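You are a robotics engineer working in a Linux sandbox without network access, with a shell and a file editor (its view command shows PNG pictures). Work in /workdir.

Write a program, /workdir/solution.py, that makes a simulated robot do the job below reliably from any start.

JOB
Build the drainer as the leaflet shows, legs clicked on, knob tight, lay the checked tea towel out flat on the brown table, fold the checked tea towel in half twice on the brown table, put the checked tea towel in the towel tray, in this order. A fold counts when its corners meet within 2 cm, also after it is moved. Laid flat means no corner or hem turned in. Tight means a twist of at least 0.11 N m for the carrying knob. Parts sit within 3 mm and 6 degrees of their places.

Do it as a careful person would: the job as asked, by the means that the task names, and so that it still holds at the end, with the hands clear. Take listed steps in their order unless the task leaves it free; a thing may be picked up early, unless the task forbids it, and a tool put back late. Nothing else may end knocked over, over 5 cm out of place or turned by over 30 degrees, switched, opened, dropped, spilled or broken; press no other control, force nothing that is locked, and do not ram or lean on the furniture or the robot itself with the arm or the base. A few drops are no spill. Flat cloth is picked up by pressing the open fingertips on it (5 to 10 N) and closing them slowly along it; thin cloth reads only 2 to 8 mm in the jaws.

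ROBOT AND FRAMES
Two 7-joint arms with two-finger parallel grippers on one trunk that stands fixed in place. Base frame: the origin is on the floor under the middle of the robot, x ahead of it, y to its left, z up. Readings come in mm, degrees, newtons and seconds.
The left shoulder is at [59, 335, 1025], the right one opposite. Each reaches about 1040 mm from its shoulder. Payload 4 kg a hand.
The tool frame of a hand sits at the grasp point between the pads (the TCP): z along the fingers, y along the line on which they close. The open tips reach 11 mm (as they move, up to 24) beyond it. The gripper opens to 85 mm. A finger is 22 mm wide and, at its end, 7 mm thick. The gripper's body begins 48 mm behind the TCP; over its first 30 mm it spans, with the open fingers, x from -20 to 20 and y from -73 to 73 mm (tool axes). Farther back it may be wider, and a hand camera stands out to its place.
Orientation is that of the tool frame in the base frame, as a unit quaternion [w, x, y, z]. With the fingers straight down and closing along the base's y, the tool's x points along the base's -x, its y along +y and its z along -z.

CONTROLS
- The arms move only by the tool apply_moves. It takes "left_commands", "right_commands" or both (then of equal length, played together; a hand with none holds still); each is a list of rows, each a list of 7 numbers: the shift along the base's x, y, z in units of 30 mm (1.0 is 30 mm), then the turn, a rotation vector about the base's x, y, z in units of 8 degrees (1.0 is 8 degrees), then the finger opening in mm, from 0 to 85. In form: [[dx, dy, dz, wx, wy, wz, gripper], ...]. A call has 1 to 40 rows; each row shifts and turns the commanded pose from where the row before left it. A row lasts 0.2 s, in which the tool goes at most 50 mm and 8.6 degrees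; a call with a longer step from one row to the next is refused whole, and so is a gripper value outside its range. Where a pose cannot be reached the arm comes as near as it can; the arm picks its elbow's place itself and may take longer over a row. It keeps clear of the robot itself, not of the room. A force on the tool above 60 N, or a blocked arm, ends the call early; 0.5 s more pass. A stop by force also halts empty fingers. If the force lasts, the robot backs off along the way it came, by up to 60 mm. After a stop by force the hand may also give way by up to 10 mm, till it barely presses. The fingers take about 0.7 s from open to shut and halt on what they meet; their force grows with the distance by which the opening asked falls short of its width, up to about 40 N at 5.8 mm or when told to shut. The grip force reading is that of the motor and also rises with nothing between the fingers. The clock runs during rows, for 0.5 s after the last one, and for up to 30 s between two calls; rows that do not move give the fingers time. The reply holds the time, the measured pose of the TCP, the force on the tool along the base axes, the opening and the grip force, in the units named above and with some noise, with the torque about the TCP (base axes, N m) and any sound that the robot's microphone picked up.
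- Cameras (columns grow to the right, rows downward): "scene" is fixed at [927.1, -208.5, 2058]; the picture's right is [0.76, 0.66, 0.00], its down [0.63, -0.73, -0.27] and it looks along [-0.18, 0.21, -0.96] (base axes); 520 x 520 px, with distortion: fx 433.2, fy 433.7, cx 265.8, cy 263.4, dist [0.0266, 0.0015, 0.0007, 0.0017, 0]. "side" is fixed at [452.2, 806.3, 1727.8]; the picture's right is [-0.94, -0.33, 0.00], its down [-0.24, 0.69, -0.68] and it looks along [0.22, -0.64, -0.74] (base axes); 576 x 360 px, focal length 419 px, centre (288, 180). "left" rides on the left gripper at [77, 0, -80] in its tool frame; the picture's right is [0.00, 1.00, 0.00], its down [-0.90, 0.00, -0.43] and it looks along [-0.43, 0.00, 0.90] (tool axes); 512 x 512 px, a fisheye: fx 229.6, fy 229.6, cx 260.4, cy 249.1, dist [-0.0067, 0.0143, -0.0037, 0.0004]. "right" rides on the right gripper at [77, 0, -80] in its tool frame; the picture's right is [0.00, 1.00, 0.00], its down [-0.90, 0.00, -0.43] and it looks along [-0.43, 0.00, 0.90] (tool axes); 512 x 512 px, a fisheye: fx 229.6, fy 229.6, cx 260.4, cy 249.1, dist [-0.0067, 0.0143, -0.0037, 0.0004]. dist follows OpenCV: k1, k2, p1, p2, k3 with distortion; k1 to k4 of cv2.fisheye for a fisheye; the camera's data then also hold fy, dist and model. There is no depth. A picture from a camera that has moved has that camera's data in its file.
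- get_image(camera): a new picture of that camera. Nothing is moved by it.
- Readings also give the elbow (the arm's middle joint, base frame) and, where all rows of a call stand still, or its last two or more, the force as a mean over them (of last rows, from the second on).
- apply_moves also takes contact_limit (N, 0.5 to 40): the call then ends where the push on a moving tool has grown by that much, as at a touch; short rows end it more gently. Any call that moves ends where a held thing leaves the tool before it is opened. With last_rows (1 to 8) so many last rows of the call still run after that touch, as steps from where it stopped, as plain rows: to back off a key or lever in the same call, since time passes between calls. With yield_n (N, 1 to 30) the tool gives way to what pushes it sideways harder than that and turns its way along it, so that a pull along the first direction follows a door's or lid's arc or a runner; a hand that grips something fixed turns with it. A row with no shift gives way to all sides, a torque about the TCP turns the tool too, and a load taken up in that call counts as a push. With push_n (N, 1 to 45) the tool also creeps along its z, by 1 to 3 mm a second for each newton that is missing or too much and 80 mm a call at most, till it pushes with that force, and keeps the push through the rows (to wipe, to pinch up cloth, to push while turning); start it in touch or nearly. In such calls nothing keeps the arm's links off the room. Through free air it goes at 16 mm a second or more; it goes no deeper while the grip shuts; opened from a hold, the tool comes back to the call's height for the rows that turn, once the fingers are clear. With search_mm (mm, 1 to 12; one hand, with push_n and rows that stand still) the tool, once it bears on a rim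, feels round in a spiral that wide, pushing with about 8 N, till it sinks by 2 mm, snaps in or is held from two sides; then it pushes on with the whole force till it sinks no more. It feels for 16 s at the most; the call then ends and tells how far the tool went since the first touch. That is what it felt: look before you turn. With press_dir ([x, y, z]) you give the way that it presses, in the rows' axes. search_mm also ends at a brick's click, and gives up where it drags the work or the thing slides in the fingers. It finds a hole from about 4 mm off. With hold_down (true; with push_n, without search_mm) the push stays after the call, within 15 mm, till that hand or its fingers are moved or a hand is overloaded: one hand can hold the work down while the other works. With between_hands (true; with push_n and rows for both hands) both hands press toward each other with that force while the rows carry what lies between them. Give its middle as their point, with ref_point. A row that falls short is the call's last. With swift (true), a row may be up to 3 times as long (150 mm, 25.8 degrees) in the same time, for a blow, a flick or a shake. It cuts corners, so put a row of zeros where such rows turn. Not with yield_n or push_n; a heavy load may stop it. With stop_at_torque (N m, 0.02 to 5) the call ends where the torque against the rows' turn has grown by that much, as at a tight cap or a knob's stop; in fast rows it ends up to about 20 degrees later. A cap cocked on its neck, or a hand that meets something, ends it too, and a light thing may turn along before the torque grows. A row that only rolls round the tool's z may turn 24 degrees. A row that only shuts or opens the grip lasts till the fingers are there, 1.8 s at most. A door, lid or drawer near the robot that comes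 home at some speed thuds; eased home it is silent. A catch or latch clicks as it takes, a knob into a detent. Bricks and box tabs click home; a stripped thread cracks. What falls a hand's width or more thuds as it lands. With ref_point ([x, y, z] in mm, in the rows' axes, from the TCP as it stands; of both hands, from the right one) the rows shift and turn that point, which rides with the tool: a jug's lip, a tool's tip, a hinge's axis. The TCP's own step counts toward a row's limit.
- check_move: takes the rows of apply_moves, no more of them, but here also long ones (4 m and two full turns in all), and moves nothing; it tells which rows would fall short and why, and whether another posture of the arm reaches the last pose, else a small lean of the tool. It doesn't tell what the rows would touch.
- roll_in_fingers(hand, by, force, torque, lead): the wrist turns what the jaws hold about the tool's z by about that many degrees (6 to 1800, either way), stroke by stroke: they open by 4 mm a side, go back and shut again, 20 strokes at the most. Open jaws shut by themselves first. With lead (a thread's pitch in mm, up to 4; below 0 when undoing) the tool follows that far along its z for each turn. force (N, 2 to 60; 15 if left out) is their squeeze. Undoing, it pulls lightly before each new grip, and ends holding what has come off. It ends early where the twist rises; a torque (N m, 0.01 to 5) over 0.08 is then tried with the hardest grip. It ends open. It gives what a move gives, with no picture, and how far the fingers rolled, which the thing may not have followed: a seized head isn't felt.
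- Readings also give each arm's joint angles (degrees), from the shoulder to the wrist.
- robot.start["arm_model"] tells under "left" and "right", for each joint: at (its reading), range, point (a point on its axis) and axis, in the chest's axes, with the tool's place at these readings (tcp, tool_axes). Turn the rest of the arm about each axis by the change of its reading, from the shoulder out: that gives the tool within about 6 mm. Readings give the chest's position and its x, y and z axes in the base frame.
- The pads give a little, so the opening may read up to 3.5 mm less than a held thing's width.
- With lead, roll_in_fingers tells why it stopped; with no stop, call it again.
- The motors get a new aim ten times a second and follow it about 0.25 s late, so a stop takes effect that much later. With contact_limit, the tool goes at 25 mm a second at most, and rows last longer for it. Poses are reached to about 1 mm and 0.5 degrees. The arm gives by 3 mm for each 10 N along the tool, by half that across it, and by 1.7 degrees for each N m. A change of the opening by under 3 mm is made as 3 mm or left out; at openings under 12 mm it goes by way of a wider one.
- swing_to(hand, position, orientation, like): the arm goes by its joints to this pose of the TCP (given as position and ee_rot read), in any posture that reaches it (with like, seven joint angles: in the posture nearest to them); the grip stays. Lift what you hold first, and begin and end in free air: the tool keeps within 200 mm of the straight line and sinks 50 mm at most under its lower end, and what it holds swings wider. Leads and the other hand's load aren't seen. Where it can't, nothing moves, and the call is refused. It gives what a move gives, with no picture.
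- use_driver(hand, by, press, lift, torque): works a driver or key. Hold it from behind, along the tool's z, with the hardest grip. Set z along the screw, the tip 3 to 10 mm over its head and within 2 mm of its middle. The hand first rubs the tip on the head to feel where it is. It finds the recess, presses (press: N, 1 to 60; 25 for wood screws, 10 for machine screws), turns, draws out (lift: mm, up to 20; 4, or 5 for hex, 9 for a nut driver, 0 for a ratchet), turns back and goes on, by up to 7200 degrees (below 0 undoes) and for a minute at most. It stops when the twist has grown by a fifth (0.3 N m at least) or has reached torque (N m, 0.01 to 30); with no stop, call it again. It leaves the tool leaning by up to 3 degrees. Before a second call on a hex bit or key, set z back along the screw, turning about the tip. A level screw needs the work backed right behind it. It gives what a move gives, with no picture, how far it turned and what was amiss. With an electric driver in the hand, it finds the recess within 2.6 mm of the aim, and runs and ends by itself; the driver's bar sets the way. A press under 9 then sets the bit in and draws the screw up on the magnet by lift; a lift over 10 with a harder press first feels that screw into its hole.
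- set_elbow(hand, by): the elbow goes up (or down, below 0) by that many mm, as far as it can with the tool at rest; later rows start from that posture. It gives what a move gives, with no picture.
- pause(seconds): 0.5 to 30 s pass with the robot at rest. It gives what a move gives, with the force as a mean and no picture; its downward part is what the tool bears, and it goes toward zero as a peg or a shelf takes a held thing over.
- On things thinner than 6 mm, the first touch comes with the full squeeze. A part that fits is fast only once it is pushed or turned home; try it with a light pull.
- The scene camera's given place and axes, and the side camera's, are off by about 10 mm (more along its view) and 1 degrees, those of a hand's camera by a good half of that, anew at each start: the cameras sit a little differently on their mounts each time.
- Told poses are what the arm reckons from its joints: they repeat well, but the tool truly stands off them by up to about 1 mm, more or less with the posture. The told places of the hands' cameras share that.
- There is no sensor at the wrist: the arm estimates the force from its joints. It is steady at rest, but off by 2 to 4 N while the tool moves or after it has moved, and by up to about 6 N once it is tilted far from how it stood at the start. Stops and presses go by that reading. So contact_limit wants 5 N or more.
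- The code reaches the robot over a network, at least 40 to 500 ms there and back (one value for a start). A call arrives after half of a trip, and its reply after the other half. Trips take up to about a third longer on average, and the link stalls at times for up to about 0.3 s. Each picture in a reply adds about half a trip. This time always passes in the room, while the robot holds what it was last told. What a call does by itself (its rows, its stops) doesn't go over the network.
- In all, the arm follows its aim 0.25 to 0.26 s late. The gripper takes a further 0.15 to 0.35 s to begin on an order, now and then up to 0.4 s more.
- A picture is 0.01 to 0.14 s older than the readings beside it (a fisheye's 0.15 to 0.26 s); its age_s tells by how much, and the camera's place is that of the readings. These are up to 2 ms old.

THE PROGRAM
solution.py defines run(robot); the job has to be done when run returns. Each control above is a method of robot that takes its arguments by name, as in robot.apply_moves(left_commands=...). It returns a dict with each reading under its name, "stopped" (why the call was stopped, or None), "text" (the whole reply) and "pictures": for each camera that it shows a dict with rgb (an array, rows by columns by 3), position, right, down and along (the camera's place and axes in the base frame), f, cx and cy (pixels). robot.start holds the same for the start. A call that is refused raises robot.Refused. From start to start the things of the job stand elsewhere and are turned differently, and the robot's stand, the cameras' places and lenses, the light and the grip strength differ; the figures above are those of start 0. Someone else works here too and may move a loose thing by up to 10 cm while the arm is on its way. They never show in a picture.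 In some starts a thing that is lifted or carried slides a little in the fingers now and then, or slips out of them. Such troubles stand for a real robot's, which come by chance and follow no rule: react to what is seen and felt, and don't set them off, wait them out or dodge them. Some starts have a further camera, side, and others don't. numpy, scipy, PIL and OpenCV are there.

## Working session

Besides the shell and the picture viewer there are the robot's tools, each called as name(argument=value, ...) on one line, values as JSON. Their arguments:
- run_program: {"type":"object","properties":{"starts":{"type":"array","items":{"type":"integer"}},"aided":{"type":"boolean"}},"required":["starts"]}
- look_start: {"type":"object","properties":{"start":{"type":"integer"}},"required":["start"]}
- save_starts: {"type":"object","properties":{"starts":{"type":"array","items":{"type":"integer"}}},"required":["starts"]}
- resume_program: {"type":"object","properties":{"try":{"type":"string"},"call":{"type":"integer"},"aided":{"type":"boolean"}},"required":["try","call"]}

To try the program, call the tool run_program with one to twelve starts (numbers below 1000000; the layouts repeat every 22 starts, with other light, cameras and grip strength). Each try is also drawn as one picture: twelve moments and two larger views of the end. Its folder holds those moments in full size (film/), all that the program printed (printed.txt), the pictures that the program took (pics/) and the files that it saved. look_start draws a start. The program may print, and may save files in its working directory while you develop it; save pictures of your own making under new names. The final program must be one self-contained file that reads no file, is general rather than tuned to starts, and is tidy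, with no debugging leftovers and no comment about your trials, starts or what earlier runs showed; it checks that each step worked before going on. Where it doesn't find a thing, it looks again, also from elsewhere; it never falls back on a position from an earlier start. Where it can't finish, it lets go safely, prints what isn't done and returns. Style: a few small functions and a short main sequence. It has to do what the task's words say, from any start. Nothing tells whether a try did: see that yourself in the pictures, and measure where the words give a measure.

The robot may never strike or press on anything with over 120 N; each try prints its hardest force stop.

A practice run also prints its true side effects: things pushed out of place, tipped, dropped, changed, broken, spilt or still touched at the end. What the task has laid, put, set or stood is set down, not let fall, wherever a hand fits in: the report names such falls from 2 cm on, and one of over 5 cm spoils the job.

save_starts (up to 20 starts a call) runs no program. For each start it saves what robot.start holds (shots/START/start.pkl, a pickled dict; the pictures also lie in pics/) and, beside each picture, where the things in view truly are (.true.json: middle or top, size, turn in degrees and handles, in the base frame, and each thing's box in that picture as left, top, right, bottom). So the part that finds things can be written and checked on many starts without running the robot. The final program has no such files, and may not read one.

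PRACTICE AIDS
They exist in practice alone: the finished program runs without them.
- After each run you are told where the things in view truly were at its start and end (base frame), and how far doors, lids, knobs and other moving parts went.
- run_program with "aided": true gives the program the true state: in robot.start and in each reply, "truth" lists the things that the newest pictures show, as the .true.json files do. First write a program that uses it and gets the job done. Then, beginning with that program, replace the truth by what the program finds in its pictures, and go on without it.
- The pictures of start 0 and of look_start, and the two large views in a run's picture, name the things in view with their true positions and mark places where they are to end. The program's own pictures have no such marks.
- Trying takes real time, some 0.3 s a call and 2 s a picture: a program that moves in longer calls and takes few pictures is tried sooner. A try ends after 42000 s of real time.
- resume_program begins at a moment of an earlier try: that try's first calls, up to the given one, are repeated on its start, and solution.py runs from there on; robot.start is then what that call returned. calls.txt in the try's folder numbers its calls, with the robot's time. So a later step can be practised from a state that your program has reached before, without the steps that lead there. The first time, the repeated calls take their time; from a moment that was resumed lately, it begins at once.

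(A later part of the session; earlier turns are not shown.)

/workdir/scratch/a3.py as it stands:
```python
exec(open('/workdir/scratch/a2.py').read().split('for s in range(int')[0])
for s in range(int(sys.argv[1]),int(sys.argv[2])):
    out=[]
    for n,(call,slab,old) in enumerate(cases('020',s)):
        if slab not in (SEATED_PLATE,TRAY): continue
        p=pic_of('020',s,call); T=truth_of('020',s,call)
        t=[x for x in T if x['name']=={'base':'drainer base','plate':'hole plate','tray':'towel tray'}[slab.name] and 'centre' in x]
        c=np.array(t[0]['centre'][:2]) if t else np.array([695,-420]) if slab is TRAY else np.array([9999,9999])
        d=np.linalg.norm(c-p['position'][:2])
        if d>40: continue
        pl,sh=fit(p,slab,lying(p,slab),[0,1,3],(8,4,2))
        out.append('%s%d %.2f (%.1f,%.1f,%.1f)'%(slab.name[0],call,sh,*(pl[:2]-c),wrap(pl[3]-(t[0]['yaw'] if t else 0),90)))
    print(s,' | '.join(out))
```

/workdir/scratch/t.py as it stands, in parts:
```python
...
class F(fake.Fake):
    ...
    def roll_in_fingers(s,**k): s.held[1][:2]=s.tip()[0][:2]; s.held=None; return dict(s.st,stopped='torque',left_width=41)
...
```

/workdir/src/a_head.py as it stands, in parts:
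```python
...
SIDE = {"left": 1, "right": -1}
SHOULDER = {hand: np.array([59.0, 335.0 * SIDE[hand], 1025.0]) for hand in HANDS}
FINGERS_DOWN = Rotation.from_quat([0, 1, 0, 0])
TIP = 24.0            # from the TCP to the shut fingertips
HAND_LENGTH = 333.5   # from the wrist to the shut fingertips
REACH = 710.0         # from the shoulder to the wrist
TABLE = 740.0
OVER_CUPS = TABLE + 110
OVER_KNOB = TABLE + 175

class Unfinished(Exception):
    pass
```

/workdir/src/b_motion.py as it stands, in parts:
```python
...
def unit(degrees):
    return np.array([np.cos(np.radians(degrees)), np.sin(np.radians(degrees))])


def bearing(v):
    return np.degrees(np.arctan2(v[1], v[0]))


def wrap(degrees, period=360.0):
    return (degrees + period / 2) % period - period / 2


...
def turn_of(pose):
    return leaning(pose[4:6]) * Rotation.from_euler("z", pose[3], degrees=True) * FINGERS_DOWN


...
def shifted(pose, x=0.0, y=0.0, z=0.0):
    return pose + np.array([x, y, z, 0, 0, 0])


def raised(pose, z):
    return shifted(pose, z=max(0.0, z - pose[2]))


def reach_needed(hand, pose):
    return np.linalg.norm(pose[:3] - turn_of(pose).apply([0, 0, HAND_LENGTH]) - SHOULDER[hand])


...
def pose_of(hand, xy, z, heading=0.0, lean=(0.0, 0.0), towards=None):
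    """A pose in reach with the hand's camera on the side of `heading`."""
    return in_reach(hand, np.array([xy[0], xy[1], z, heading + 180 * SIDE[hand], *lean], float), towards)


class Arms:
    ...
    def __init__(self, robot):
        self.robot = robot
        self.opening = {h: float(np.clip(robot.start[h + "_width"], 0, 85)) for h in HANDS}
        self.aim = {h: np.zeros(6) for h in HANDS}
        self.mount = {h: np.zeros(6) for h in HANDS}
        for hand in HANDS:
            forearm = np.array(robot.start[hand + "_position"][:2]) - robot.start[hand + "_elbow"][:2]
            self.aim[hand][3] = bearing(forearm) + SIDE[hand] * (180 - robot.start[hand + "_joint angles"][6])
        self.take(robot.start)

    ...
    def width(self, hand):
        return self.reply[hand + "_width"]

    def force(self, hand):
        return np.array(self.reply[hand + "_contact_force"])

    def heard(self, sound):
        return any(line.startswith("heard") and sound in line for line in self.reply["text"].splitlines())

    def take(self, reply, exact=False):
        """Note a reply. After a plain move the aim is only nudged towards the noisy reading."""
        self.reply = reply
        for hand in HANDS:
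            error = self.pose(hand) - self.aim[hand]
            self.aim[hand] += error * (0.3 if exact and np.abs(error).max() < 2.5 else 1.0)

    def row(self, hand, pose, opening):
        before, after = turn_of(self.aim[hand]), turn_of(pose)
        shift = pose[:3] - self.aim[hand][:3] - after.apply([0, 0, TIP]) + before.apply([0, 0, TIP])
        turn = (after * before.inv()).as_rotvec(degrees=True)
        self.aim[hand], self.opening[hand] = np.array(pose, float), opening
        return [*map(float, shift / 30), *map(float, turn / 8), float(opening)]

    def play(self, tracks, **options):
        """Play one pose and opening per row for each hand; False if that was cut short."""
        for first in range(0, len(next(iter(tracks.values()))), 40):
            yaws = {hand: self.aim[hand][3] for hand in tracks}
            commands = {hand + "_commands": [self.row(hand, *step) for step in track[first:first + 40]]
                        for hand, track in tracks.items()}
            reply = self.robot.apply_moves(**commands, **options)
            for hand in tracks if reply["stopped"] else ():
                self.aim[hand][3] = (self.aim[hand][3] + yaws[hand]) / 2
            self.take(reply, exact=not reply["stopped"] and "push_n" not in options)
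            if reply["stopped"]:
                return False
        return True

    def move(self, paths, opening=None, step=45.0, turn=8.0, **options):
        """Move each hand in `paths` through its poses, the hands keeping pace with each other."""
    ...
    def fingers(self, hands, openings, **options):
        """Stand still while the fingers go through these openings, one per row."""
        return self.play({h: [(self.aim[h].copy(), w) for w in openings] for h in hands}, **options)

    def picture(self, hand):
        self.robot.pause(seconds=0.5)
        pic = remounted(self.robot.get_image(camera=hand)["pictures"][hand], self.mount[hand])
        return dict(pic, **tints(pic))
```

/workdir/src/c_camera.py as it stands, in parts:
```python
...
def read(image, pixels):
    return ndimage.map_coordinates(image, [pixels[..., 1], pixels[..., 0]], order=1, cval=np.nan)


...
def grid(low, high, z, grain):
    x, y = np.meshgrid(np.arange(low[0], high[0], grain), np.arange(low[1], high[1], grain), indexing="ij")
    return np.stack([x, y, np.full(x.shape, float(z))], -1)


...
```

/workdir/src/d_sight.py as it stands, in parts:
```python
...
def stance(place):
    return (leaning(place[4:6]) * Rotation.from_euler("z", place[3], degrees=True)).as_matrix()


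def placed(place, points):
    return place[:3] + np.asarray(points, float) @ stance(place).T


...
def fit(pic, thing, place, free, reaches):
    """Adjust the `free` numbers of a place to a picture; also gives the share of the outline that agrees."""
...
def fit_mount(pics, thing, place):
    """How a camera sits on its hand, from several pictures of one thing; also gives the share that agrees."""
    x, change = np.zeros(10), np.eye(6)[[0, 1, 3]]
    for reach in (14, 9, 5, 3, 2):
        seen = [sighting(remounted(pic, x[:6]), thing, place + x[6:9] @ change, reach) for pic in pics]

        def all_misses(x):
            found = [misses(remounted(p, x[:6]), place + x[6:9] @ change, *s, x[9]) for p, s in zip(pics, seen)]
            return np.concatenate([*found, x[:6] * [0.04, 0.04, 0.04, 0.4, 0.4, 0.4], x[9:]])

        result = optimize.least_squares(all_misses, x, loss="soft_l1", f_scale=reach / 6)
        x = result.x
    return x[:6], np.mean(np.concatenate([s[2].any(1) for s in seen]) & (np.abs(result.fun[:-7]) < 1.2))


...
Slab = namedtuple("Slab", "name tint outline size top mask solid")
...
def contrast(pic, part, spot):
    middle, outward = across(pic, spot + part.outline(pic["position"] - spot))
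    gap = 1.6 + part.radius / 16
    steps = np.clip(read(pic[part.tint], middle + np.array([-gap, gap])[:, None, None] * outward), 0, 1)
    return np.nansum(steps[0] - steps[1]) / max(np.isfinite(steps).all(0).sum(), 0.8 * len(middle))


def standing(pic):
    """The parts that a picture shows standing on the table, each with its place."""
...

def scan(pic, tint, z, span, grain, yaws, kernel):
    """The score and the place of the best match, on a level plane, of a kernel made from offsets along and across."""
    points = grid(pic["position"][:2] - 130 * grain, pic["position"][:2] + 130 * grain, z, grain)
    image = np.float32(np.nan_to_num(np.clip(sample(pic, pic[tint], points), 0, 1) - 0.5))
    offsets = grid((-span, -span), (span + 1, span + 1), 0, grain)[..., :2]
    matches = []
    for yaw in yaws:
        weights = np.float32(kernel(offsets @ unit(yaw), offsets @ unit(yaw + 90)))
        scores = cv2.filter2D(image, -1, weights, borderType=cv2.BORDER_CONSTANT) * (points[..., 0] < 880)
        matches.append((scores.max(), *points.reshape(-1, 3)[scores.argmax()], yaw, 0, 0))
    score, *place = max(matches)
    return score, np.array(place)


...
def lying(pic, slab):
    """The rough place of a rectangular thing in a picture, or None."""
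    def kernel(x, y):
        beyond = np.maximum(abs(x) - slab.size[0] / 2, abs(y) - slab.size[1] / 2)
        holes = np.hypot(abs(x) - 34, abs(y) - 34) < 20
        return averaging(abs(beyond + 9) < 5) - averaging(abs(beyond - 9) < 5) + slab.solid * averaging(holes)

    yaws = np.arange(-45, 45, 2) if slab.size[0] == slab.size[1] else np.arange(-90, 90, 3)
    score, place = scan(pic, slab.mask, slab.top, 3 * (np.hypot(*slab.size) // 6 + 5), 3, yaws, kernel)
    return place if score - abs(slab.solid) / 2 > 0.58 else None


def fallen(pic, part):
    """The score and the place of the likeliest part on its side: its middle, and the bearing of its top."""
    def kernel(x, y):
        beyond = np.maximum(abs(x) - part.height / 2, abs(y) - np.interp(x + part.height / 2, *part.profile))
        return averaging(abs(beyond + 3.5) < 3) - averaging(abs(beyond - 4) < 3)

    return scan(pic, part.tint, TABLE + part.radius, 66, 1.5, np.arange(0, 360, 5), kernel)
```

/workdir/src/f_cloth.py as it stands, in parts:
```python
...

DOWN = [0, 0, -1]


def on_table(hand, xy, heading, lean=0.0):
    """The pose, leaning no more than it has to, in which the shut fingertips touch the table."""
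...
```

```bash
cd /workdir && python3 - <<'E'
def sub(p,*pairs):
    s=open(p).read()
    for a,b in pairs:
        assert s.count(a)==1,(p,a,s.count(a)); s=s.replace(a,b)
    open(p,'w').write(s)
sub('src/a_head.py',('class Unfinished(Exception):\n    pass','class Unfinished(Exception):\n    """A step cannot be done."""\n\n\nclass Lost(Exception):\n    """A part is not where it should be: it has left the fingers, or none is standing."""'))
sub('src/b_motion.py',
('        self.robot = robot\n','        self.robot = robot\n        self.carried = None   # the width of the part in the left hand\n'),
('''        return [*map(float, shift / 30), *map(float, turn / 8), float(opening)]''',
 '''        shift, turn = shift / max(1, np.linalg.norm(shift) / 49), turn / max(1, np.linalg.norm(turn) / 8.5)
        return [*map(float, shift / 30), *map(float, turn / 8), float(opening)]'''),
('''            yaws = {hand: self.aim[hand][3] for hand in tracks}
''','''            yaws = {hand: self.aim[hand][3] for hand in tracks}
'''),
('''            if reply["stopped"]:
                return False
''','''            if self.carried and abs(self.width("left") - self.carried) > 4:
                self.carried = None
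                raise Lost
            if reply["stopped"] or "out of reach" in reply["text"]:
                return False
'''),
('''    def force(self, hand):
        return np.array(self.reply[hand + "_contact_force"])

''',''))
sub('src/d_sight.py',
('''    return x[:6], np.mean(np.concatenate([s[2].any(1) for s in seen]) & (np.abs(result.fun[:-7]) < 1.2))''',
'''    agreed = np.concatenate([s[2].any(1) for s in seen]) & (np.abs(result.fun[:-7]) < 1.2)
    return x[:6], place + x[6:9] @ change, agreed.mean()'''),
('"""How a camera sits on its hand, from several pictures of one thing; also gives the share that agrees."""','"""How a camera sits on its hand, from several pictures of one thing; also its place and the share that agrees."""'),
('def scan(pic, tint, z, span, grain, yaws, kernel):','def scan(pic, tint, z, reach, grain, yaws, kernel):'),
('''    points = grid(pic["position"][:2] - 130 * grain, pic["position"][:2] + 130 * grain, z, grain)
''','''    offsets = grid((-60, -60), (61, 61), 0, 1)[..., :2] * grain
    points = grid(pic["position"][:2] - reach - 60 * grain, pic["position"][:2] + reach + 60 * grain, z, grain)
    near = (np.linalg.norm(points[..., :2] - pic["position"][:2], axis=-1) < reach) & (points[..., 0] < 880)
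'''),
('''    offsets = grid((-span, -span), (span + 1, span + 1), 0, grain)[..., :2]
''',''),
(', borderType=cv2.BORDER_CONSTANT) * (points[..., 0] < 880)',') * near'),
('3 * (np.hypot(*slab.size) // 6 + 5), 3, yaws, kernel)','260, max(slab.size) / 70, yaws, kernel)'),
('def fallen(pic, part):','def fallen(pic, part, reach):'),
('"""The score and the place of the likeliest part on its side: its middle, and the bearing of its top."""','"""The middle of a part on its side and the bearing of its top, or None."""'),
('    return scan(pic, part.tint, TABLE + part.radius, 66, 1.5, np.arange(0, 360, 5), kernel)',
 '    score, place = scan(pic, part.tint, TABLE + part.radius, reach, 1.2, np.arange(0, 360, 5), kernel)\n    return place if score > 0.38 else None'))
E
cat > src/e_parts.py <<'E'


# ---------------------------------------------------------------- looking

def look(arms, hand, xy, z=OVER_KNOB, heading=None):
    """A picture from straight above a spot, taken with the fingertips at height z."""
    heading = bearing(xy - SHOULDER[hand][:2]) if heading is None else heading
    arms.move({hand: pose_of(hand, xy - 77 * unit(heading), z, heading)})
    return arms.picture(hand)


def locate(arms, hand, slab, last=None, z=OVER_KNOB, heading=-30.0):
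    """The place of a slab, seen from above it; the search begins where it was `last`."""
    views = [(np.array([x, y * SIDE[hand]], float), z + 70)
             for x, y in ((640, 330), (780, 330), (640, 130), (780, 130), (680, 480), (560, 300), (680, -60))]
    if last is not None:
        views = [(last[:2], z), (last[:2], z + 90), *views]
    for xy, height in views:
        pic = look(arms, hand, xy, height, heading)
        place = lying(pic, slab)
        if place is not None and np.linalg.norm(place[:2] - pic["position"][:2]) > 40:
            pic = look(arms, hand, place[:2], z, heading)
            place = lying(pic, slab)
        if place is not None and np.linalg.norm(place[:2] - pic["position"][:2]) < 70:
            place, share = fit(pic, slab, place, [0, 1, 3], (8, 4, 2))
            if share > 0.4:
                return place if last is None else np.r_[place[:3], last[3] + wrap(place[3] - last[3], 90), 0, 0]
    raise Unfinished(f"the {slab.name} is not to be found")


def calibrate(arms, hand, slab):
    """Find a slab, and from four sides of it how the hand's camera is mounted."""
    for _ in range(3):
        place = locate(arms, hand, slab, heading=-135.0 * SIDE[hand])
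        pics = [look(arms, hand, place[:2] + ahead * unit(heading * SIDE[hand]), TABLE + z, heading * SIDE[hand])
                for heading, ahead, z in ((-135, -55, 130), (-45, 55, 240), (135, -55, 240), (45, -55, 130))]
        mount, place, share = fit_mount(pics, slab, place)
        if share > 0.5:
            arms.mount[hand] += mount
            return place
    raise Unfinished(f"the {hand} camera's views of the {slab.name} disagree")


def beside(drainer, place, margin):
    return np.abs((place[..., :3] - drainer[:3]) @ stance(drainer))[..., :2].max(-1) > 82 + margin


def loose_parts(pic, drainer):
    return [(kind, place) for kind, place in standing(pic) if beside(drainer, place, 2 + kind.radius / 2)]


def obstacles_round(place, seen, drainer):
    """The drainer and the parts seen, but for the one at `place`, as rows of x, y, radius and top."""
    parts = [(*p[:2], kind.radius, TABLE + kind.height) for kind, p in seen if np.linalg.norm(p[:2] - place[:2]) > 15]
    body = [(*placed(drainer, [x, y, 0])[:2], 30, drainer[2] + 28) for x in (-54, 0, 54) for y in (-54, 0, 54)]
    legs = [(*placed(drainer, peg)[:2], 12, TABLE + 82) for peg in PEGS]
    return np.array(parts + legs + body * bool(beside(drainer, place, 0)))


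def find_part(arms, part, drainer):
    """The place of a part that stands on the table, and the obstacles round it."""
    seen = []
    for view in ((620, 170), (620, -40), (730, 70), (550, 70), (620, -200), (780, 260), (640, 480)):
        found = loose_parts(look(arms, "left", np.array(view, float), OVER_KNOB + 20), drainer)
        seen += found
        for rough in sorted((p for kind, p in found if kind is part), key=lambda p: -p[1]):
            close = loose_parts(look(arms, "left", rough[:2]), drainer)
            seen += close
            for place in (p for kind, p in close if kind is part and np.linalg.norm(p - rough) < 15):
                return place, obstacles_round(place, seen, drainer)
    raise Lost


def find_fallen(arms, part, drainer):
    """The place of a part on its side and the obstacles round it, or None; the search begins under the hand."""
    start = arms.aim["left"][:2].copy()
    for view in sorted([start, *grid((570, -190), (730, 500), 0, 150)[..., :2].reshape(-1, 2)],
                       key=lambda xy: np.linalg.norm(xy - start)):
        place = fallen(look(arms, "left", view, OVER_KNOB + 20), part, 120)
        if place is not None and (drainer[2] < SEATED_PLATE.top or beside(drainer, place, 0)):
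            pic = look(arms, "left", place[:2])
            place = fallen(pic, part, 45)
            if place is not None:
                seen = loose_parts(pic, drainer) + loose_parts(look(arms, "left", np.array([620, 110.0])), drainer)
                return place, obstacles_round(place, [s for s in seen if np.linalg.norm(s[1][:2] - place[:2]) > 40], drainer)
    return None


# ---------------------------------------------------------------- handling parts

def opening_for(part):
    return 2 * part.radius + 16


def room(points, obstacles):
    """The least distance of points from upright cylinders."""
    apart = np.linalg.norm(points[:, None, :2] - obstacles[:, :2], axis=2) - obstacles[:, 2]
    return np.maximum(apart, points[:, None, 2] - obstacles[:, 3]).min()


def hand_points(pose, opening):
    sections = ((0, 11, 8), (20, 11, 11), (38, 12, 14), (50, 18, 30), (62, 18, 46), (75, 20, 60), (100, 20, 60))
    points = [(x, share * min(73, opening / 2 + out), -back) for back, thick, out in sections
              for x in (-thick, thick) for share in (-1, -0.7, 0.7, 1)]
    points += [(x, y, -back) for x, back in ((-42, 104), (45, 102), (70, 92), (97, 100)) for y in (-20, 0, 20)]
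    return pose[:3] + turn_of(pose).apply(points)


def best_grasp(part, poses, obstacles, liking):
    """Of the poses in reach, the one that keeps clearest of the obstacles and is liked best."""
    poses = [p for p in poses if reach_needed("left", raised(p, OVER_CUPS + part.grip)) < REACH]
    if not poses:
        raise Unfinished(f"a {part.name} is out of reach")
    return max(poses, key=lambda p: min(12, room(hand_points(p, opening_for(part)), obstacles)) + liking(p))


def grasp_pose(part, place, obstacles):
    """A grasp of a standing part, upright if there is one in reach."""
    def pose(heading, lean):
        slope = np.tan(np.radians(lean))
        ahead = slope * min(part.height - part.grip, 20) / 2 * unit(heading)
        z = TABLE + max(part.grip, 1 + 11 * abs(slope))
        return np.array([*(place[:2] + ahead), z, heading + 180, *(lean * unit(heading))])

    outward = bearing(place[:2] - SHOULDER["left"][:2])
    poses = [pose(outward + turn, lean) for turn in range(-150, 141, 10) for lean in (0, 8, -8, 15, -15, 22, 30, 40)]
    return best_grasp(part, poses, obstacles, lambda p: -4 * p[4:].any() - 0.1 * np.hypot(*p[4:]) - 0.01 * abs(p[3] - 170))


def grasp(arms, part, give=3.5):
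    """Shut the fingers and lift the part; if they do not meet its width, open them and rise."""
    arms.fingers(["left"], [0])
    if abs(arms.width("left") - 2 * part.radius + 0.5) > give:
        release(arms, opening_for(part), OVER_CUPS + 20)
        return False
    arms.carried = arms.width("left")
    rise(arms, OVER_CUPS + part.grip)
    return True


def lower(arms, goal, early):
    """Go over a pose and down to it, feeling for a touch from `early` mm above; gives the height that is left."""
    arms.move({"left": [raised(goal, arms.aim["left"][2]), shifted(goal, z=early)]})
    arms.move({"left": shifted(goal, z=-10)}, step=4, contact_limit=7)
    return arms.aim["left"][2] - goal[2]


def release(arms, opening, z=OVER_KNOB):
    arms.carried = None
    arms.fingers(["left"], [opening])
    rise(arms, z)


def rise(arms, z):
    pose = arms.aim["left"]
    arms.move({"left": [shifted(pose, z=15), raised(shifted(pose, z=15), z)]})


def set_aside(arms, part, pose, obstacles):
    """Put the held part, at this pose's height and turn, on a free spot that the upright hand reaches."""
    def merit(pose):
        body = np.c_[pose[:2] + part.radius * unit(np.arange(0, 360, 45)).T, np.full(8, TABLE)]
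        return min(50, room(np.r_[body, hand_points(pose, opening_for(part))], obstacles)) + pose[1] / 100

    spots = grid((555, 30), (650, 190), pose[2], 12).reshape(-1, 3)
    lower(arms, max((np.r_[spot, pose[3:]] for spot in spots), key=merit), 16)
    release(arms, opening_for(part), OVER_CUPS)


def pick_up(arms, part, drainer):
    """End with a part in the upright left hand, above the others; gives the obstacles round it."""
    for _ in range(6):
        place, obstacles = find_part(arms, part, drainer)
        pose = grasp_pose(part, place, obstacles)
        arms.move({"left": [raised(pose, OVER_CUPS + 20), raised(pose, TABLE + part.height + 30)]}, opening_for(part))
        pic = arms.picture("left")
        now = fit(pic, part, place, [0, 1], (4, 2))[0]
        still_there = np.linalg.norm(now - place) < 5 and contrast(pic, part, now[:3]) > 0.4 * part.contrast
        if not (still_there and arms.move({"left": pose}, step=15)):
            rise(arms, OVER_CUPS + 20)
        elif grasp(arms, part):
            if not pose[4:].any():
                return obstacles
            set_aside(arms, part, pose, obstacles)
    raise Unfinished(f"a {part.name} could not be picked up")


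def stand_up(arms, part, drainer):
    """Stand a fallen part on the table; one that lies the wrong way for that is first laid down afresh."""
    def tilt(pose):
        """The lean in which the part, taken in this pose, is upright; None if the hand cannot lean so."""
        top = turn_of(pose).inv().apply([*unit(place[3]), 0])
        angle = np.degrees(np.arctan2(top[0], -top[2]))
        return angle if 0 < angle < 80 else None

    for _ in range(4):
        found = find_fallen(arms, part, drainer) if part.profile else None
        if found is None:
            return
        place, obstacles = found
        hold = min(part.height - 8, 1.3 * part.grip)
        outward = bearing(place[:2] - SHOULDER["left"][:2])
        poses = [np.r_[place[:2] + (hold - part.height / 2) * unit(place[3]), TABLE + max(3, part.radius - 12) + abs(lean) / 5,
                       outward + 175 + wrap(heading - outward + 5), lean * unit(heading) + side * unit(heading + 90)]
                 for heading in (place[3], place[3] + 180) if abs(wrap(heading - outward + 5)) < 160
                 for lean in (-25, -15, 0, 15, 30) for side in (0, 12, -12, 24, -24)]
        pose = best_grasp(part, poses, obstacles,
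                          lambda p: 5 * bool(tilt(p)) - abs(p[4:] @ unit(place[3] + 90)) / 5 - np.hypot(*p[4:]) / 30)
        arms.move({"left": raised(pose, OVER_CUPS + 20)}, opening_for(part))
        lower(arms, shifted(pose, z=9), 10)
        if not grasp(arms, part, 6):
            continue
        if tilt(pose):
            return set_aside(arms, part, np.r_[0, 0, TABLE + hold - 3, 165, tilt(pose) * unit(-15)], obstacles)
        turn = wrap(-110 - place[3] + pose[3] - 160) + 160 - pose[3]
        set_aside(arms, part, np.r_[pose[:3], pose[3] + turn, np.hypot(*pose[4:]) * unit(bearing(pose[4:]) + turn)], obstacles)


# ---------------------------------------------------------------- the drainer

PEGS = [(68, 68, 0), (68, -68, 0), (-68, 68, 0), (-68, -68, 0)]
HOLES = [(34, 34, -70), (34, -34, -70), (-34, 34, -70), (-34, -34, -70)]


def sink_in(arms, goal, depth, force):
    """Lower the held part into a fit that is `depth` deep, feeling for the way in; True if it got there."""
    def short():
        return arms.aim["left"][2] - goal[2] > max(1.5, depth / 3.5) and not arms.heard("snap")

    lower(arms, goal, depth + 12)
    if short():
        arms.fingers(["left"], [0] * 4, push_n=8, press_dir=DOWN)
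    if short():
        arms.fingers(["left"], [0] * 10, push_n=force, search_mm=4, press_dir=DOWN)
    return not short()


def put_on(arms, part, slab, drainer, seat, depth, force=8):
    """Fetch a part and bring it down on its seat, a point of the slab; ends holding it there."""
    heading, lost = drainer[3] + (wrap(bearing(seat), 180) if part is CUP else -30), False
    for _ in range(5):
        try:
            if lost:
                stand_up(arms, part, drainer)
            obstacles, lost = pick_up(arms, part, drainer), False
            for _ in range(2):
                drainer[:] = locate(arms, "left", slab, drainer, OVER_KNOB + part.grip, heading)
                if sink_in(arms, np.r_[placed(drainer, seat) + [0, 0, part.grip], heading + 180, 0, 0], depth, force):
                    arms.carried = None
                    return
                rise(arms, OVER_KNOB + part.grip)
            set_aside(arms, part, pose_of("left", (0, 0), TABLE + part.grip), obstacles)
        except Lost:
            lost = True
            release(arms, opening_for(part))
    raise Unfinished(f"a {part.name} is lost" if lost else f"a {part.name} does not go into its place")


def height_at(arms, xy, expected):
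    """How far the top of what stands at a spot is above the expected height, by touch."""
    arms.fingers(["left"], [0])
    return lower(arms, np.r_[xy, expected, arms.aim["left"][3], 0, 0], 14)


def click_leg_on(arms, base, peg):
    put_on(arms, LEG, BASE, base, peg, 12, 45)
    if not arms.heard("snap"):
        arms.fingers(["left"], [0] * 10, push_n=45)
    clicked, xy = arms.heard("snap"), arms.aim["left"][:2].copy()
    release(arms, opening_for(LEG), OVER_CUPS)
    if not clicked:
        height_at(arms, xy, base[2] + LEG.height)
        arms.fingers(["left"], [0] * 12, push_n=45)
        clicked = arms.heard("snap")
        rise(arms, OVER_CUPS)
        if not clicked and abs(height_at(arms, xy, base[2] + LEG.height)) > 1.5:
            raise Unfinished("a leg does not click on")
        rise(arms, OVER_CUPS)


def carrying(pose, place, goal):
    """The pose that brings a thing, held at `place` in `pose`, to `goal`."""
    turn = np.r_[0, 0, 0, wrap(goal[3] - place[3], 90), 0, 0]
    return np.r_[goal[:3] + placed(turn, pose[:3] - place[:3]), pose[3] + turn[3], placed(turn, [*pose[4:], 0])[:2]]


def try_plate(arms, seat):
    """Take the plate by its boss and set it on the legs' pins; if it does not go on, put it back."""
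    plate = locate(arms, "left", PLATE, heading=0.0)
    pose = np.r_[plate[:2] + [1, 0], TABLE + BOSS.grip, 180, 18, 0]
    arms.move({"left": [raised(pose, OVER_CUPS + 20), shifted(pose, z=60)]}, 42)
    now, share = fit(arms.picture("left"), PLATE, plate, [0, 1, 3], (4, 2))
    if not (share > 0.3 and np.linalg.norm(now - plate) < 4 and arms.move({"left": pose}, step=15) and grasp(arms, BOSS)):
        return False
    over = shifted(seat, z=45)
    arms.move({"left": carrying(pose, plate, over)})
    for twist in (0, 0.6, -0.6):
        held, share = fit(arms.picture("left"), PLATE, over, [0, 1, 2, 3], (12, 6, 3, 2))
        before = arms.aim["left"].copy()
        if share > 0.25 and sink_in(arms, carrying(before, held, seat + [0, 0, 0, twist, 0, 0]), 10, 10):
            return True
        arms.move({"left": [raised(arms.aim["left"], before[2]), before]})
    lower(arms, pose, 12)
    return False


def put_plate_on(arms, base):
    for _ in range(4):
        base[:] = locate(arms, "left", BASE, base, heading=base[3] - 30)
        seat = np.r_[base[:2], SEATED_PLATE.top, base[3], 0, 0]
        try:
            seated = try_plate(arms, seat)
        except Lost:
            seated = False
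        release(arms, 38)
        if seated:
            return locate(arms, "left", SEATED_PLATE, seat, heading=seat[3] - 30)
    raise Unfinished("the plate does not go on the legs")


def screw_knob_on(arms, plate):
    put_on(arms, KNOB, SEATED_PLATE, plate, (0, 0, 22), 3)
    xy = arms.aim["left"][:2].copy()
    arms.fingers(["left"], [0] * 3, push_n=5)
    for _ in range(6):
        arms.take(arms.robot.roll_in_fingers(hand="left", by=1440, force=20, torque=0.18, lead=1.25))
        arms.opening["left"] = arms.width("left")
        if "torque" in (arms.reply["stopped"] or ""):
            break
    else:
        raise Unfinished("the knob does not get tight")
    rise(arms, OVER_KNOB + 10)
    if abs(height_at(arms, xy, plate[2] + 14 + KNOB.height)) > 2.5:
        raise Unfinished("the knob is not screwed down")
    rise(arms, OVER_KNOB + 10)


def build_drainer(arms):
    """Legs, plate, ring, knob and cups, in the leaflet's order; gives the drainer's place."""
    arms.move({"right": pose_of("right", (500, -480), 1000, 135)})
    base = calibrate(arms, "left", BASE)
    for peg in PEGS:
        click_leg_on(arms, base, peg)
    plate = put_plate_on(arms, base)
    put_on(arms, RING, SEATED_PLATE, plate, (0, 0, 0), 14)
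    release(arms, opening_for(RING) - 6)
    screw_knob_on(arms, plate)
    for hole in HOLES:
        put_on(arms, CUP, SEATED_PLATE, plate, hole, 70)
        release(arms, opening_for(CUP) - 6)
    return plate
E
python3 - <<'E'
p='/workdir/src/d_sight.py'; s=open(p).read()
s=s.replace('BASE = Slab(','BOSS = Part("plate", None, None, 11, 20, 10, None, None)\nBASE = Slab(',1); open(p,'w').write(s)
p='/workdir/src/a_head.py'; s=open(p).read()
s=s.replace('TIP = 24.0','DOWN = [0, 0, -1]\nTIP = 24.0'); open(p,'w').write(s)
p='/workdir/src/f_cloth.py'; s=open(p).read()
s=s.replace('DOWN = [0, 0, -1]\n\n\n','',1); open(p,'w').write(s)
E
sed -n '/^# -* things/,$p' src/d_sight.py; cat dev/fake.py scratch/t.py scratch/tc.py; cd scratch; python3 a3.py 102 104
```

```text
# ---------------------------------------------------------------- things

Part = namedtuple("Part", "name tint outline radius height grip contrast profile")
Slab = namedtuple("Slab", "name tint outline size top mask solid")
LEG = Part("leg", "dark", round_thing(0, 56, 8, 8), 8, 66, 36, 0.3, ((55, 56), (8, 4)))
KNOB = Part("knob", "dark", round_thing(50, 66, 14, 14), 14, 66, 47, 0.42, ((10, 11, 49, 50), (10.5, 6.5, 6.5, 14)))
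RING = Part("ring", "yellow", round_thing(0, 9, 17, 17), 17, 9, 1, 0.45, None)
CUP = Part("cup", "green", round_thing(0, 98, 23.3, 26), 26, 98, 78, 0.45, ((0, 98), (22.8, 26.5)))
BOSS = Part("plate", None, None, 11, 20, 10, None, None)
BASE = Slab("base", "light", rectangle((164, 164)), (164, 164), TABLE + 16, "pale", 0.6)
PLATE = Slab("plate", "light", rectangle((160, 160)), (160, 160), TABLE + 6, "pale", -0.6)
SEATED_PLATE = PLATE._replace(top=TABLE + 78, solid=0)
TRAY = Slab("tray", "blue", rectangle((310, 240)), (310, 240), TABLE + 30, "blue", 0)


def contrast(pic, part, spot):
    middle, outward = across(pic, spot + part.outline(pic["position"] - spot))
    gap = 1.6 + part.radius / 16
    steps = np.clip(read(pic[part.tint], middle + np.array([-gap, gap])[:, None, None] * outward), 0, 1)
    return np.nansum(steps[0] - steps[1]) / max(np.isfinite(steps).all(0).sum(), 0.8 * len(middle))


def standing(pic):
    """The parts that a picture shows standing on the table, each with its place."""
    found, claimed = [], np.zeros(pic["dark"].shape, np.uint8)
    for part in (CUP, KNOB, LEG, RING):
        spots = grid((505, -300), (885, 575), TABLE, 1.5 + part.radius / 8).reshape(-1, 3)
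        spots = spots[np.linalg.norm(spots[:, :2] - pic["position"][:2], axis=1) < 270]
        rim = np.c_[0.8 * part.radius * unit(np.arange(0, 360, 60)).T, np.full(6, 0.9 * part.height)]
        near = ndimage.maximum_filter(np.nan_to_num(pic[part.tint]), 4)
        spots = spots[np.sum(sample(pic, near, spots[:, None] + rim) > 0.45, axis=1) > 4]
        for score, *spot in sorted(((contrast(pic, part, spot), *spot) for spot in spots), reverse=True):
            if score > part.contrast and not sample(pic, claimed, spot + rim.mean(0)[None])[0]:
                found.append((part, fit(pic, part, [*spot, 0, 0, 0], [0, 1], (3, 2))[0]))
                hull = cv2.convexHull(np.int32(project(pic, spot + np.r_[rim * [1.5, 1.5, 1.1], rim * [1, 1, 0]])))
                cv2.fillConvexPoly(claimed, hull, 1)
    return found


def scan(pic, tint, z, reach, grain, yaws, kernel):
    """The score and the place of the best match, on a level plane, of a kernel made from offsets along and across."""
    offsets = grid((-60, -60), (61, 61), 0, 1)[..., :2] * grain
    points = grid(pic["position"][:2] - reach - 60 * grain, pic["position"][:2] + reach + 60 * grain, z, grain)
    near = (np.linalg.norm(points[..., :2] - pic["position"][:2], axis=-1) < reach) & (points[..., 0] < 880)
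    image = np.float32(np.nan_to_num(np.clip(sample(pic, pic[tint], points), 0, 1) - 0.5))
    matches = []
    for yaw in yaws:
        weights = np.float32(kernel(offsets @ unit(yaw), offsets @ unit(yaw + 90)))
        scores = cv2.filter2D(image, -1, weights) * near
        matches.append((scores.max(), *points.reshape(-1, 3)[scores.argmax()], yaw, 0, 0))
    score, *place = max(matches)
    return score, np.array(place)


def averaging(mask):
    return mask / mask.sum()


def lying(pic, slab):
    """The rough place of a rectangular thing in a picture, or None."""
    def kernel(x, y):
        beyond = np.maximum(abs(x) - slab.size[0] / 2, abs(y) - slab.size[1] / 2)
        holes = np.hypot(abs(x) - 34, abs(y) - 34) < 20
        return averaging(abs(beyond + 9) < 5) - averaging(abs(beyond - 9) < 5) + slab.solid * averaging(holes)

    yaws = np.arange(-45, 45, 2) if slab.size[0] == slab.size[1] else np.arange(-90, 90, 3)
    score, place = scan(pic, slab.mask, slab.top, 260, max(slab.size) / 70, yaws, kernel)
    return place if score - abs(slab.solid) / 2 > 0.58 else None


def fallen(pic, part, reach):
    """The middle of a part on its side and the bearing of its top, or None."""
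    def kernel(x, y):
        beyond = np.maximum(abs(x) - part.height / 2, abs(y) - np.interp(x + part.height / 2, *part.profile))
        return averaging(abs(beyond + 3.5) < 3) - averaging(abs(beyond - 4) < 3)

    score, place = scan(pic, part.tint, TABLE + part.radius, reach, 1.2, np.arange(0, 360, 5), kernel)
    return place if score > 0.38 else None
"""kinematic stand-in robot to catch syntax/limit errors before a real run"""
import pickle, json, numpy as np, copy
from scipy.spatial.transform import Rotation as Rot
class Fake:
    class Refused(Exception): pass
    def __init__(s,n,hook=None):
        s.start=pickle.load(open(f'/workdir/shots/{n}/start.pkl','rb')); s.start['truth']=json.load(open(f'/workdir/shots/{n}/pics/000_scene.true.json'))['things']
        s.st={k:v for k,v in s.start.items() if k!='pictures'}; s.st['pictures']={}; s.hook=hook; s.worst=0
    def apply_moves(s,**k):
        st=s.st=copy.deepcopy(s.st); n=0
        for h,sg in(('left',1),('right',-1)):
            rows=k.get(h+'_commands')
            if not rows: continue
            assert len(rows)<=40; n=len(rows)
            p=np.array(st[h+'_position']); q=st[h+'_ee_rot']; R=Rot.from_quat([*q[1:],q[0]]); m=3 if k.get('swift') else 1
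            for r in rows:
                r=np.array(r); w=r[3:6]*8
                pure=np.linalg.norm(r[:3])<1e-6 and np.linalg.norm(np.cross(w,R.apply([0,0,1])))<0.3
                assert np.linalg.norm(r[:3])*30<=50*m and np.linalg.norm(w)<=max(8.6*m,24*pure) and 0<=r[6]<=85,(h,r)
                p=p+r[:3]*30; R=Rot.from_rotvec(w,degrees=True)*R
                st[h+'_joint angles'][6]+=sg*(w@R.apply([0,0,1]))
                d=np.linalg.norm(p-R.apply([0,0,309.5])-[59,335*sg,1025])
                if d>725 or d<262: print('  far',h,p.round(),round(d),'t',round(st['time'],1))
            q=R.as_quat(); st[h+'_position']=list(p); st[h+'_ee_rot']=[q[3],*q[:3]]; st[h+'_width']=max(rows[-1][6],2)
        st['time']+=n*.2+.8; return st
    def get_image(s,camera):
        if s.hook: s.hook(s)
        return dict(pictures={camera:s.start['pictures'][camera]},truth=s.st['truth'],stopped=None,text='')
    def set_elbow(s,**k): return s.st
import sys; sys.path[:0]=['/workdir','/workdir/dev']
import solution as S, fake, numpy as np, json
class F(fake.Fake):
    def tip(s,h='left'):
        q=s.st[h+'_ee_rot']; R=S.Rotation.from_quat([*q[1:],q[0]]); return np.array(s.st[h+'_position'])+R.apply([0,0,24]),R
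    def apply_moves(s,**k):
        st=super().apply_moves(**k); st['text']='heard: snap' if 'push_n' in k else ''; st['stopped']=None
        if 'contact_limit' in k: st['left_position'][2]+=10; st['stopped']='touch'
        if 'left_commands' in k:
            p,_=s.tip()
            if k['left_commands'][-1][6]==0:
                if s.held is None:
                    s.held=next((t for t in s.T if np.linalg.norm(t[1][:2]-p[:2])<9 and p[2]<740+t[0].height and t[1][2]<745),None)
                    if np.linalg.norm(s.plate[:2]-p[:2])<5 and p[2]<760: s.held=[S.Part('p',0,0,11,0,0,0),s.plate]
                if s.held: st['left_width']=2*s.held[0].radius
            elif s.held: s.held[1][:2]=p[:2]; s.held=None
        return st
    def pause(s,**k): s.st['time']+=1; return s.st
    def roll_in_fingers(s,**k): s.held[1][:2]=s.tip()[0][:2]; s.held=None; return dict(s.st,stopped='torque',left_width=41)
    def get_image(s,camera):
        p,R=s.tip(camera); return dict(pictures={camera:dict(s.start['pictures'][camera],position=p+R.apply([77,0,-104]))},truth=[],stopped=None,text='')
K={'drainer leg':S.LEG,'carrying knob':S.KNOB,'cutlery cup':S.CUP,'marker ring':S.RING}
for n in map(int,sys.argv[1:]):
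    r=F(n); T=r.start['truth']; r.held=None
    r.T=[[K[t['name']],np.array([*t['centre'][:2],740.,0,0,0])] for t in T if t['name'] in K]
    g=lambda nm,z:[np.array([*t['centre'][:2],z,S.wrap(t['yaw'],90),0,0.]) for t in T if t['name']==nm][0]
    r.plate=g('hole plate',746); base=g('drainer base',756)
    S.tints=lambda p:{}; S.contrast=lambda *a:1; S.fit_mount=lambda *a:(np.zeros(6),1)
    S.standing=lambda pic:[(k,p.copy()) for k,p in r.T if np.linalg.norm(p[:2]-pic['position'][:2])<270]
    S.lying=lambda pic,sl:np.r_[{'base':base,'plate':r.plate,'tray':np.array([695,-420,0,0.])}[sl.name][:2],sl.top,0 if sl is S.TRAY else base[3] if sl is not S.PLATE else r.plate[3],0,0]
    S.fit=lambda pic,th,pl,*a:(np.array(pl,float),1)
    print(n,end=' '); S.run(r)
import sys; sys.path[:0]=['/workdir','/workdir/dev']
import solution as S, fake, numpy as np, json, pickle, cv2
class F(fake.Fake):
    def apply_moves(s,**k):
        if k.get('contact_limit')==5:
            k={a:(b[:max(1,len(b)*55//100)] if 'commands' in a else b) for a,b in k.items()}; st=super().apply_moves(**k); st['stopped']='touch'; st['text']=''; return st
        st=super().apply_moves(**k); st['text']=''; st['stopped']=None; return st
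    def pause(s,**k): s.st['time']+=1; return s.st
    def get_image(s,camera): return dict(pictures={camera:s.start['pictures'][camera]},truth=[],stopped=None,text='')
def rect(c,size,h):
    d=S.SPOTS-c; return (np.abs(d@S.unit(h))<size[0]/2)&(np.abs(d@S.unit(h+90))<size[1]/2)
seq=[rect((820,-20),(110,300),-5),rect((670,-20),(360,480),3),rect((700,-20),(370,512),2),rect((625,-20),(186,512),0),rect((625,-20),(186,280),0),rect((650,-60),(258,186),4),rect((650,-60),(258,186),4),rect((600,-20),(258,186),0),rect((700,-400),(258,186),10),rect((695,-420),(258,186),0)]
def sv(arms,views,height=2):
    arms.move({h:[S.overhead(arms,h),S.view_pose(h,y)] for h,y in views.items()},85); return seq.pop(0)
S._survey=sv; S.clear_table=lambda a:None
S.calibrate=lambda a,h,sl:np.array([695,-420,770,0,0,0.]) if h=='right' else np.array([610,358,756,20,0,0.])
S.fit=lambda pic,th,pl,*a:(np.array(pl,float),1)
S.run(F(int(sys.argv[1])))
102 p124 1.00 (0.0,0.6,-0.4) | p127 1.00 (0.2,0.7,-0.4) | p136 1.00 (-0.1,0.6,-0.3) | p148 1.00 (-0.0,0.6,-0.3) | p154 1.00 (0.1,0.6,-0.4)
103 p124 1.00 (0.1,1.0,-0.6) | p127 1.00 (-0.0,0.5,-0.6) | p145 1.00 (0.0,0.8,-0.6) | p148 1.00 (-0.0,0.8,-0.6) | p183 1.00 (0.2,0.8,-0.6) | p225 0.91 (-0.3,0.9,-0.1) | p244 0.95 (0.1,1.3,-0.3) | p279 0.93 (0.1,1.2,-0.4) | p359 0.94 (0.1,1.0,-0.3) | t369 0.86 (0.6,0.1,-0.1)
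```

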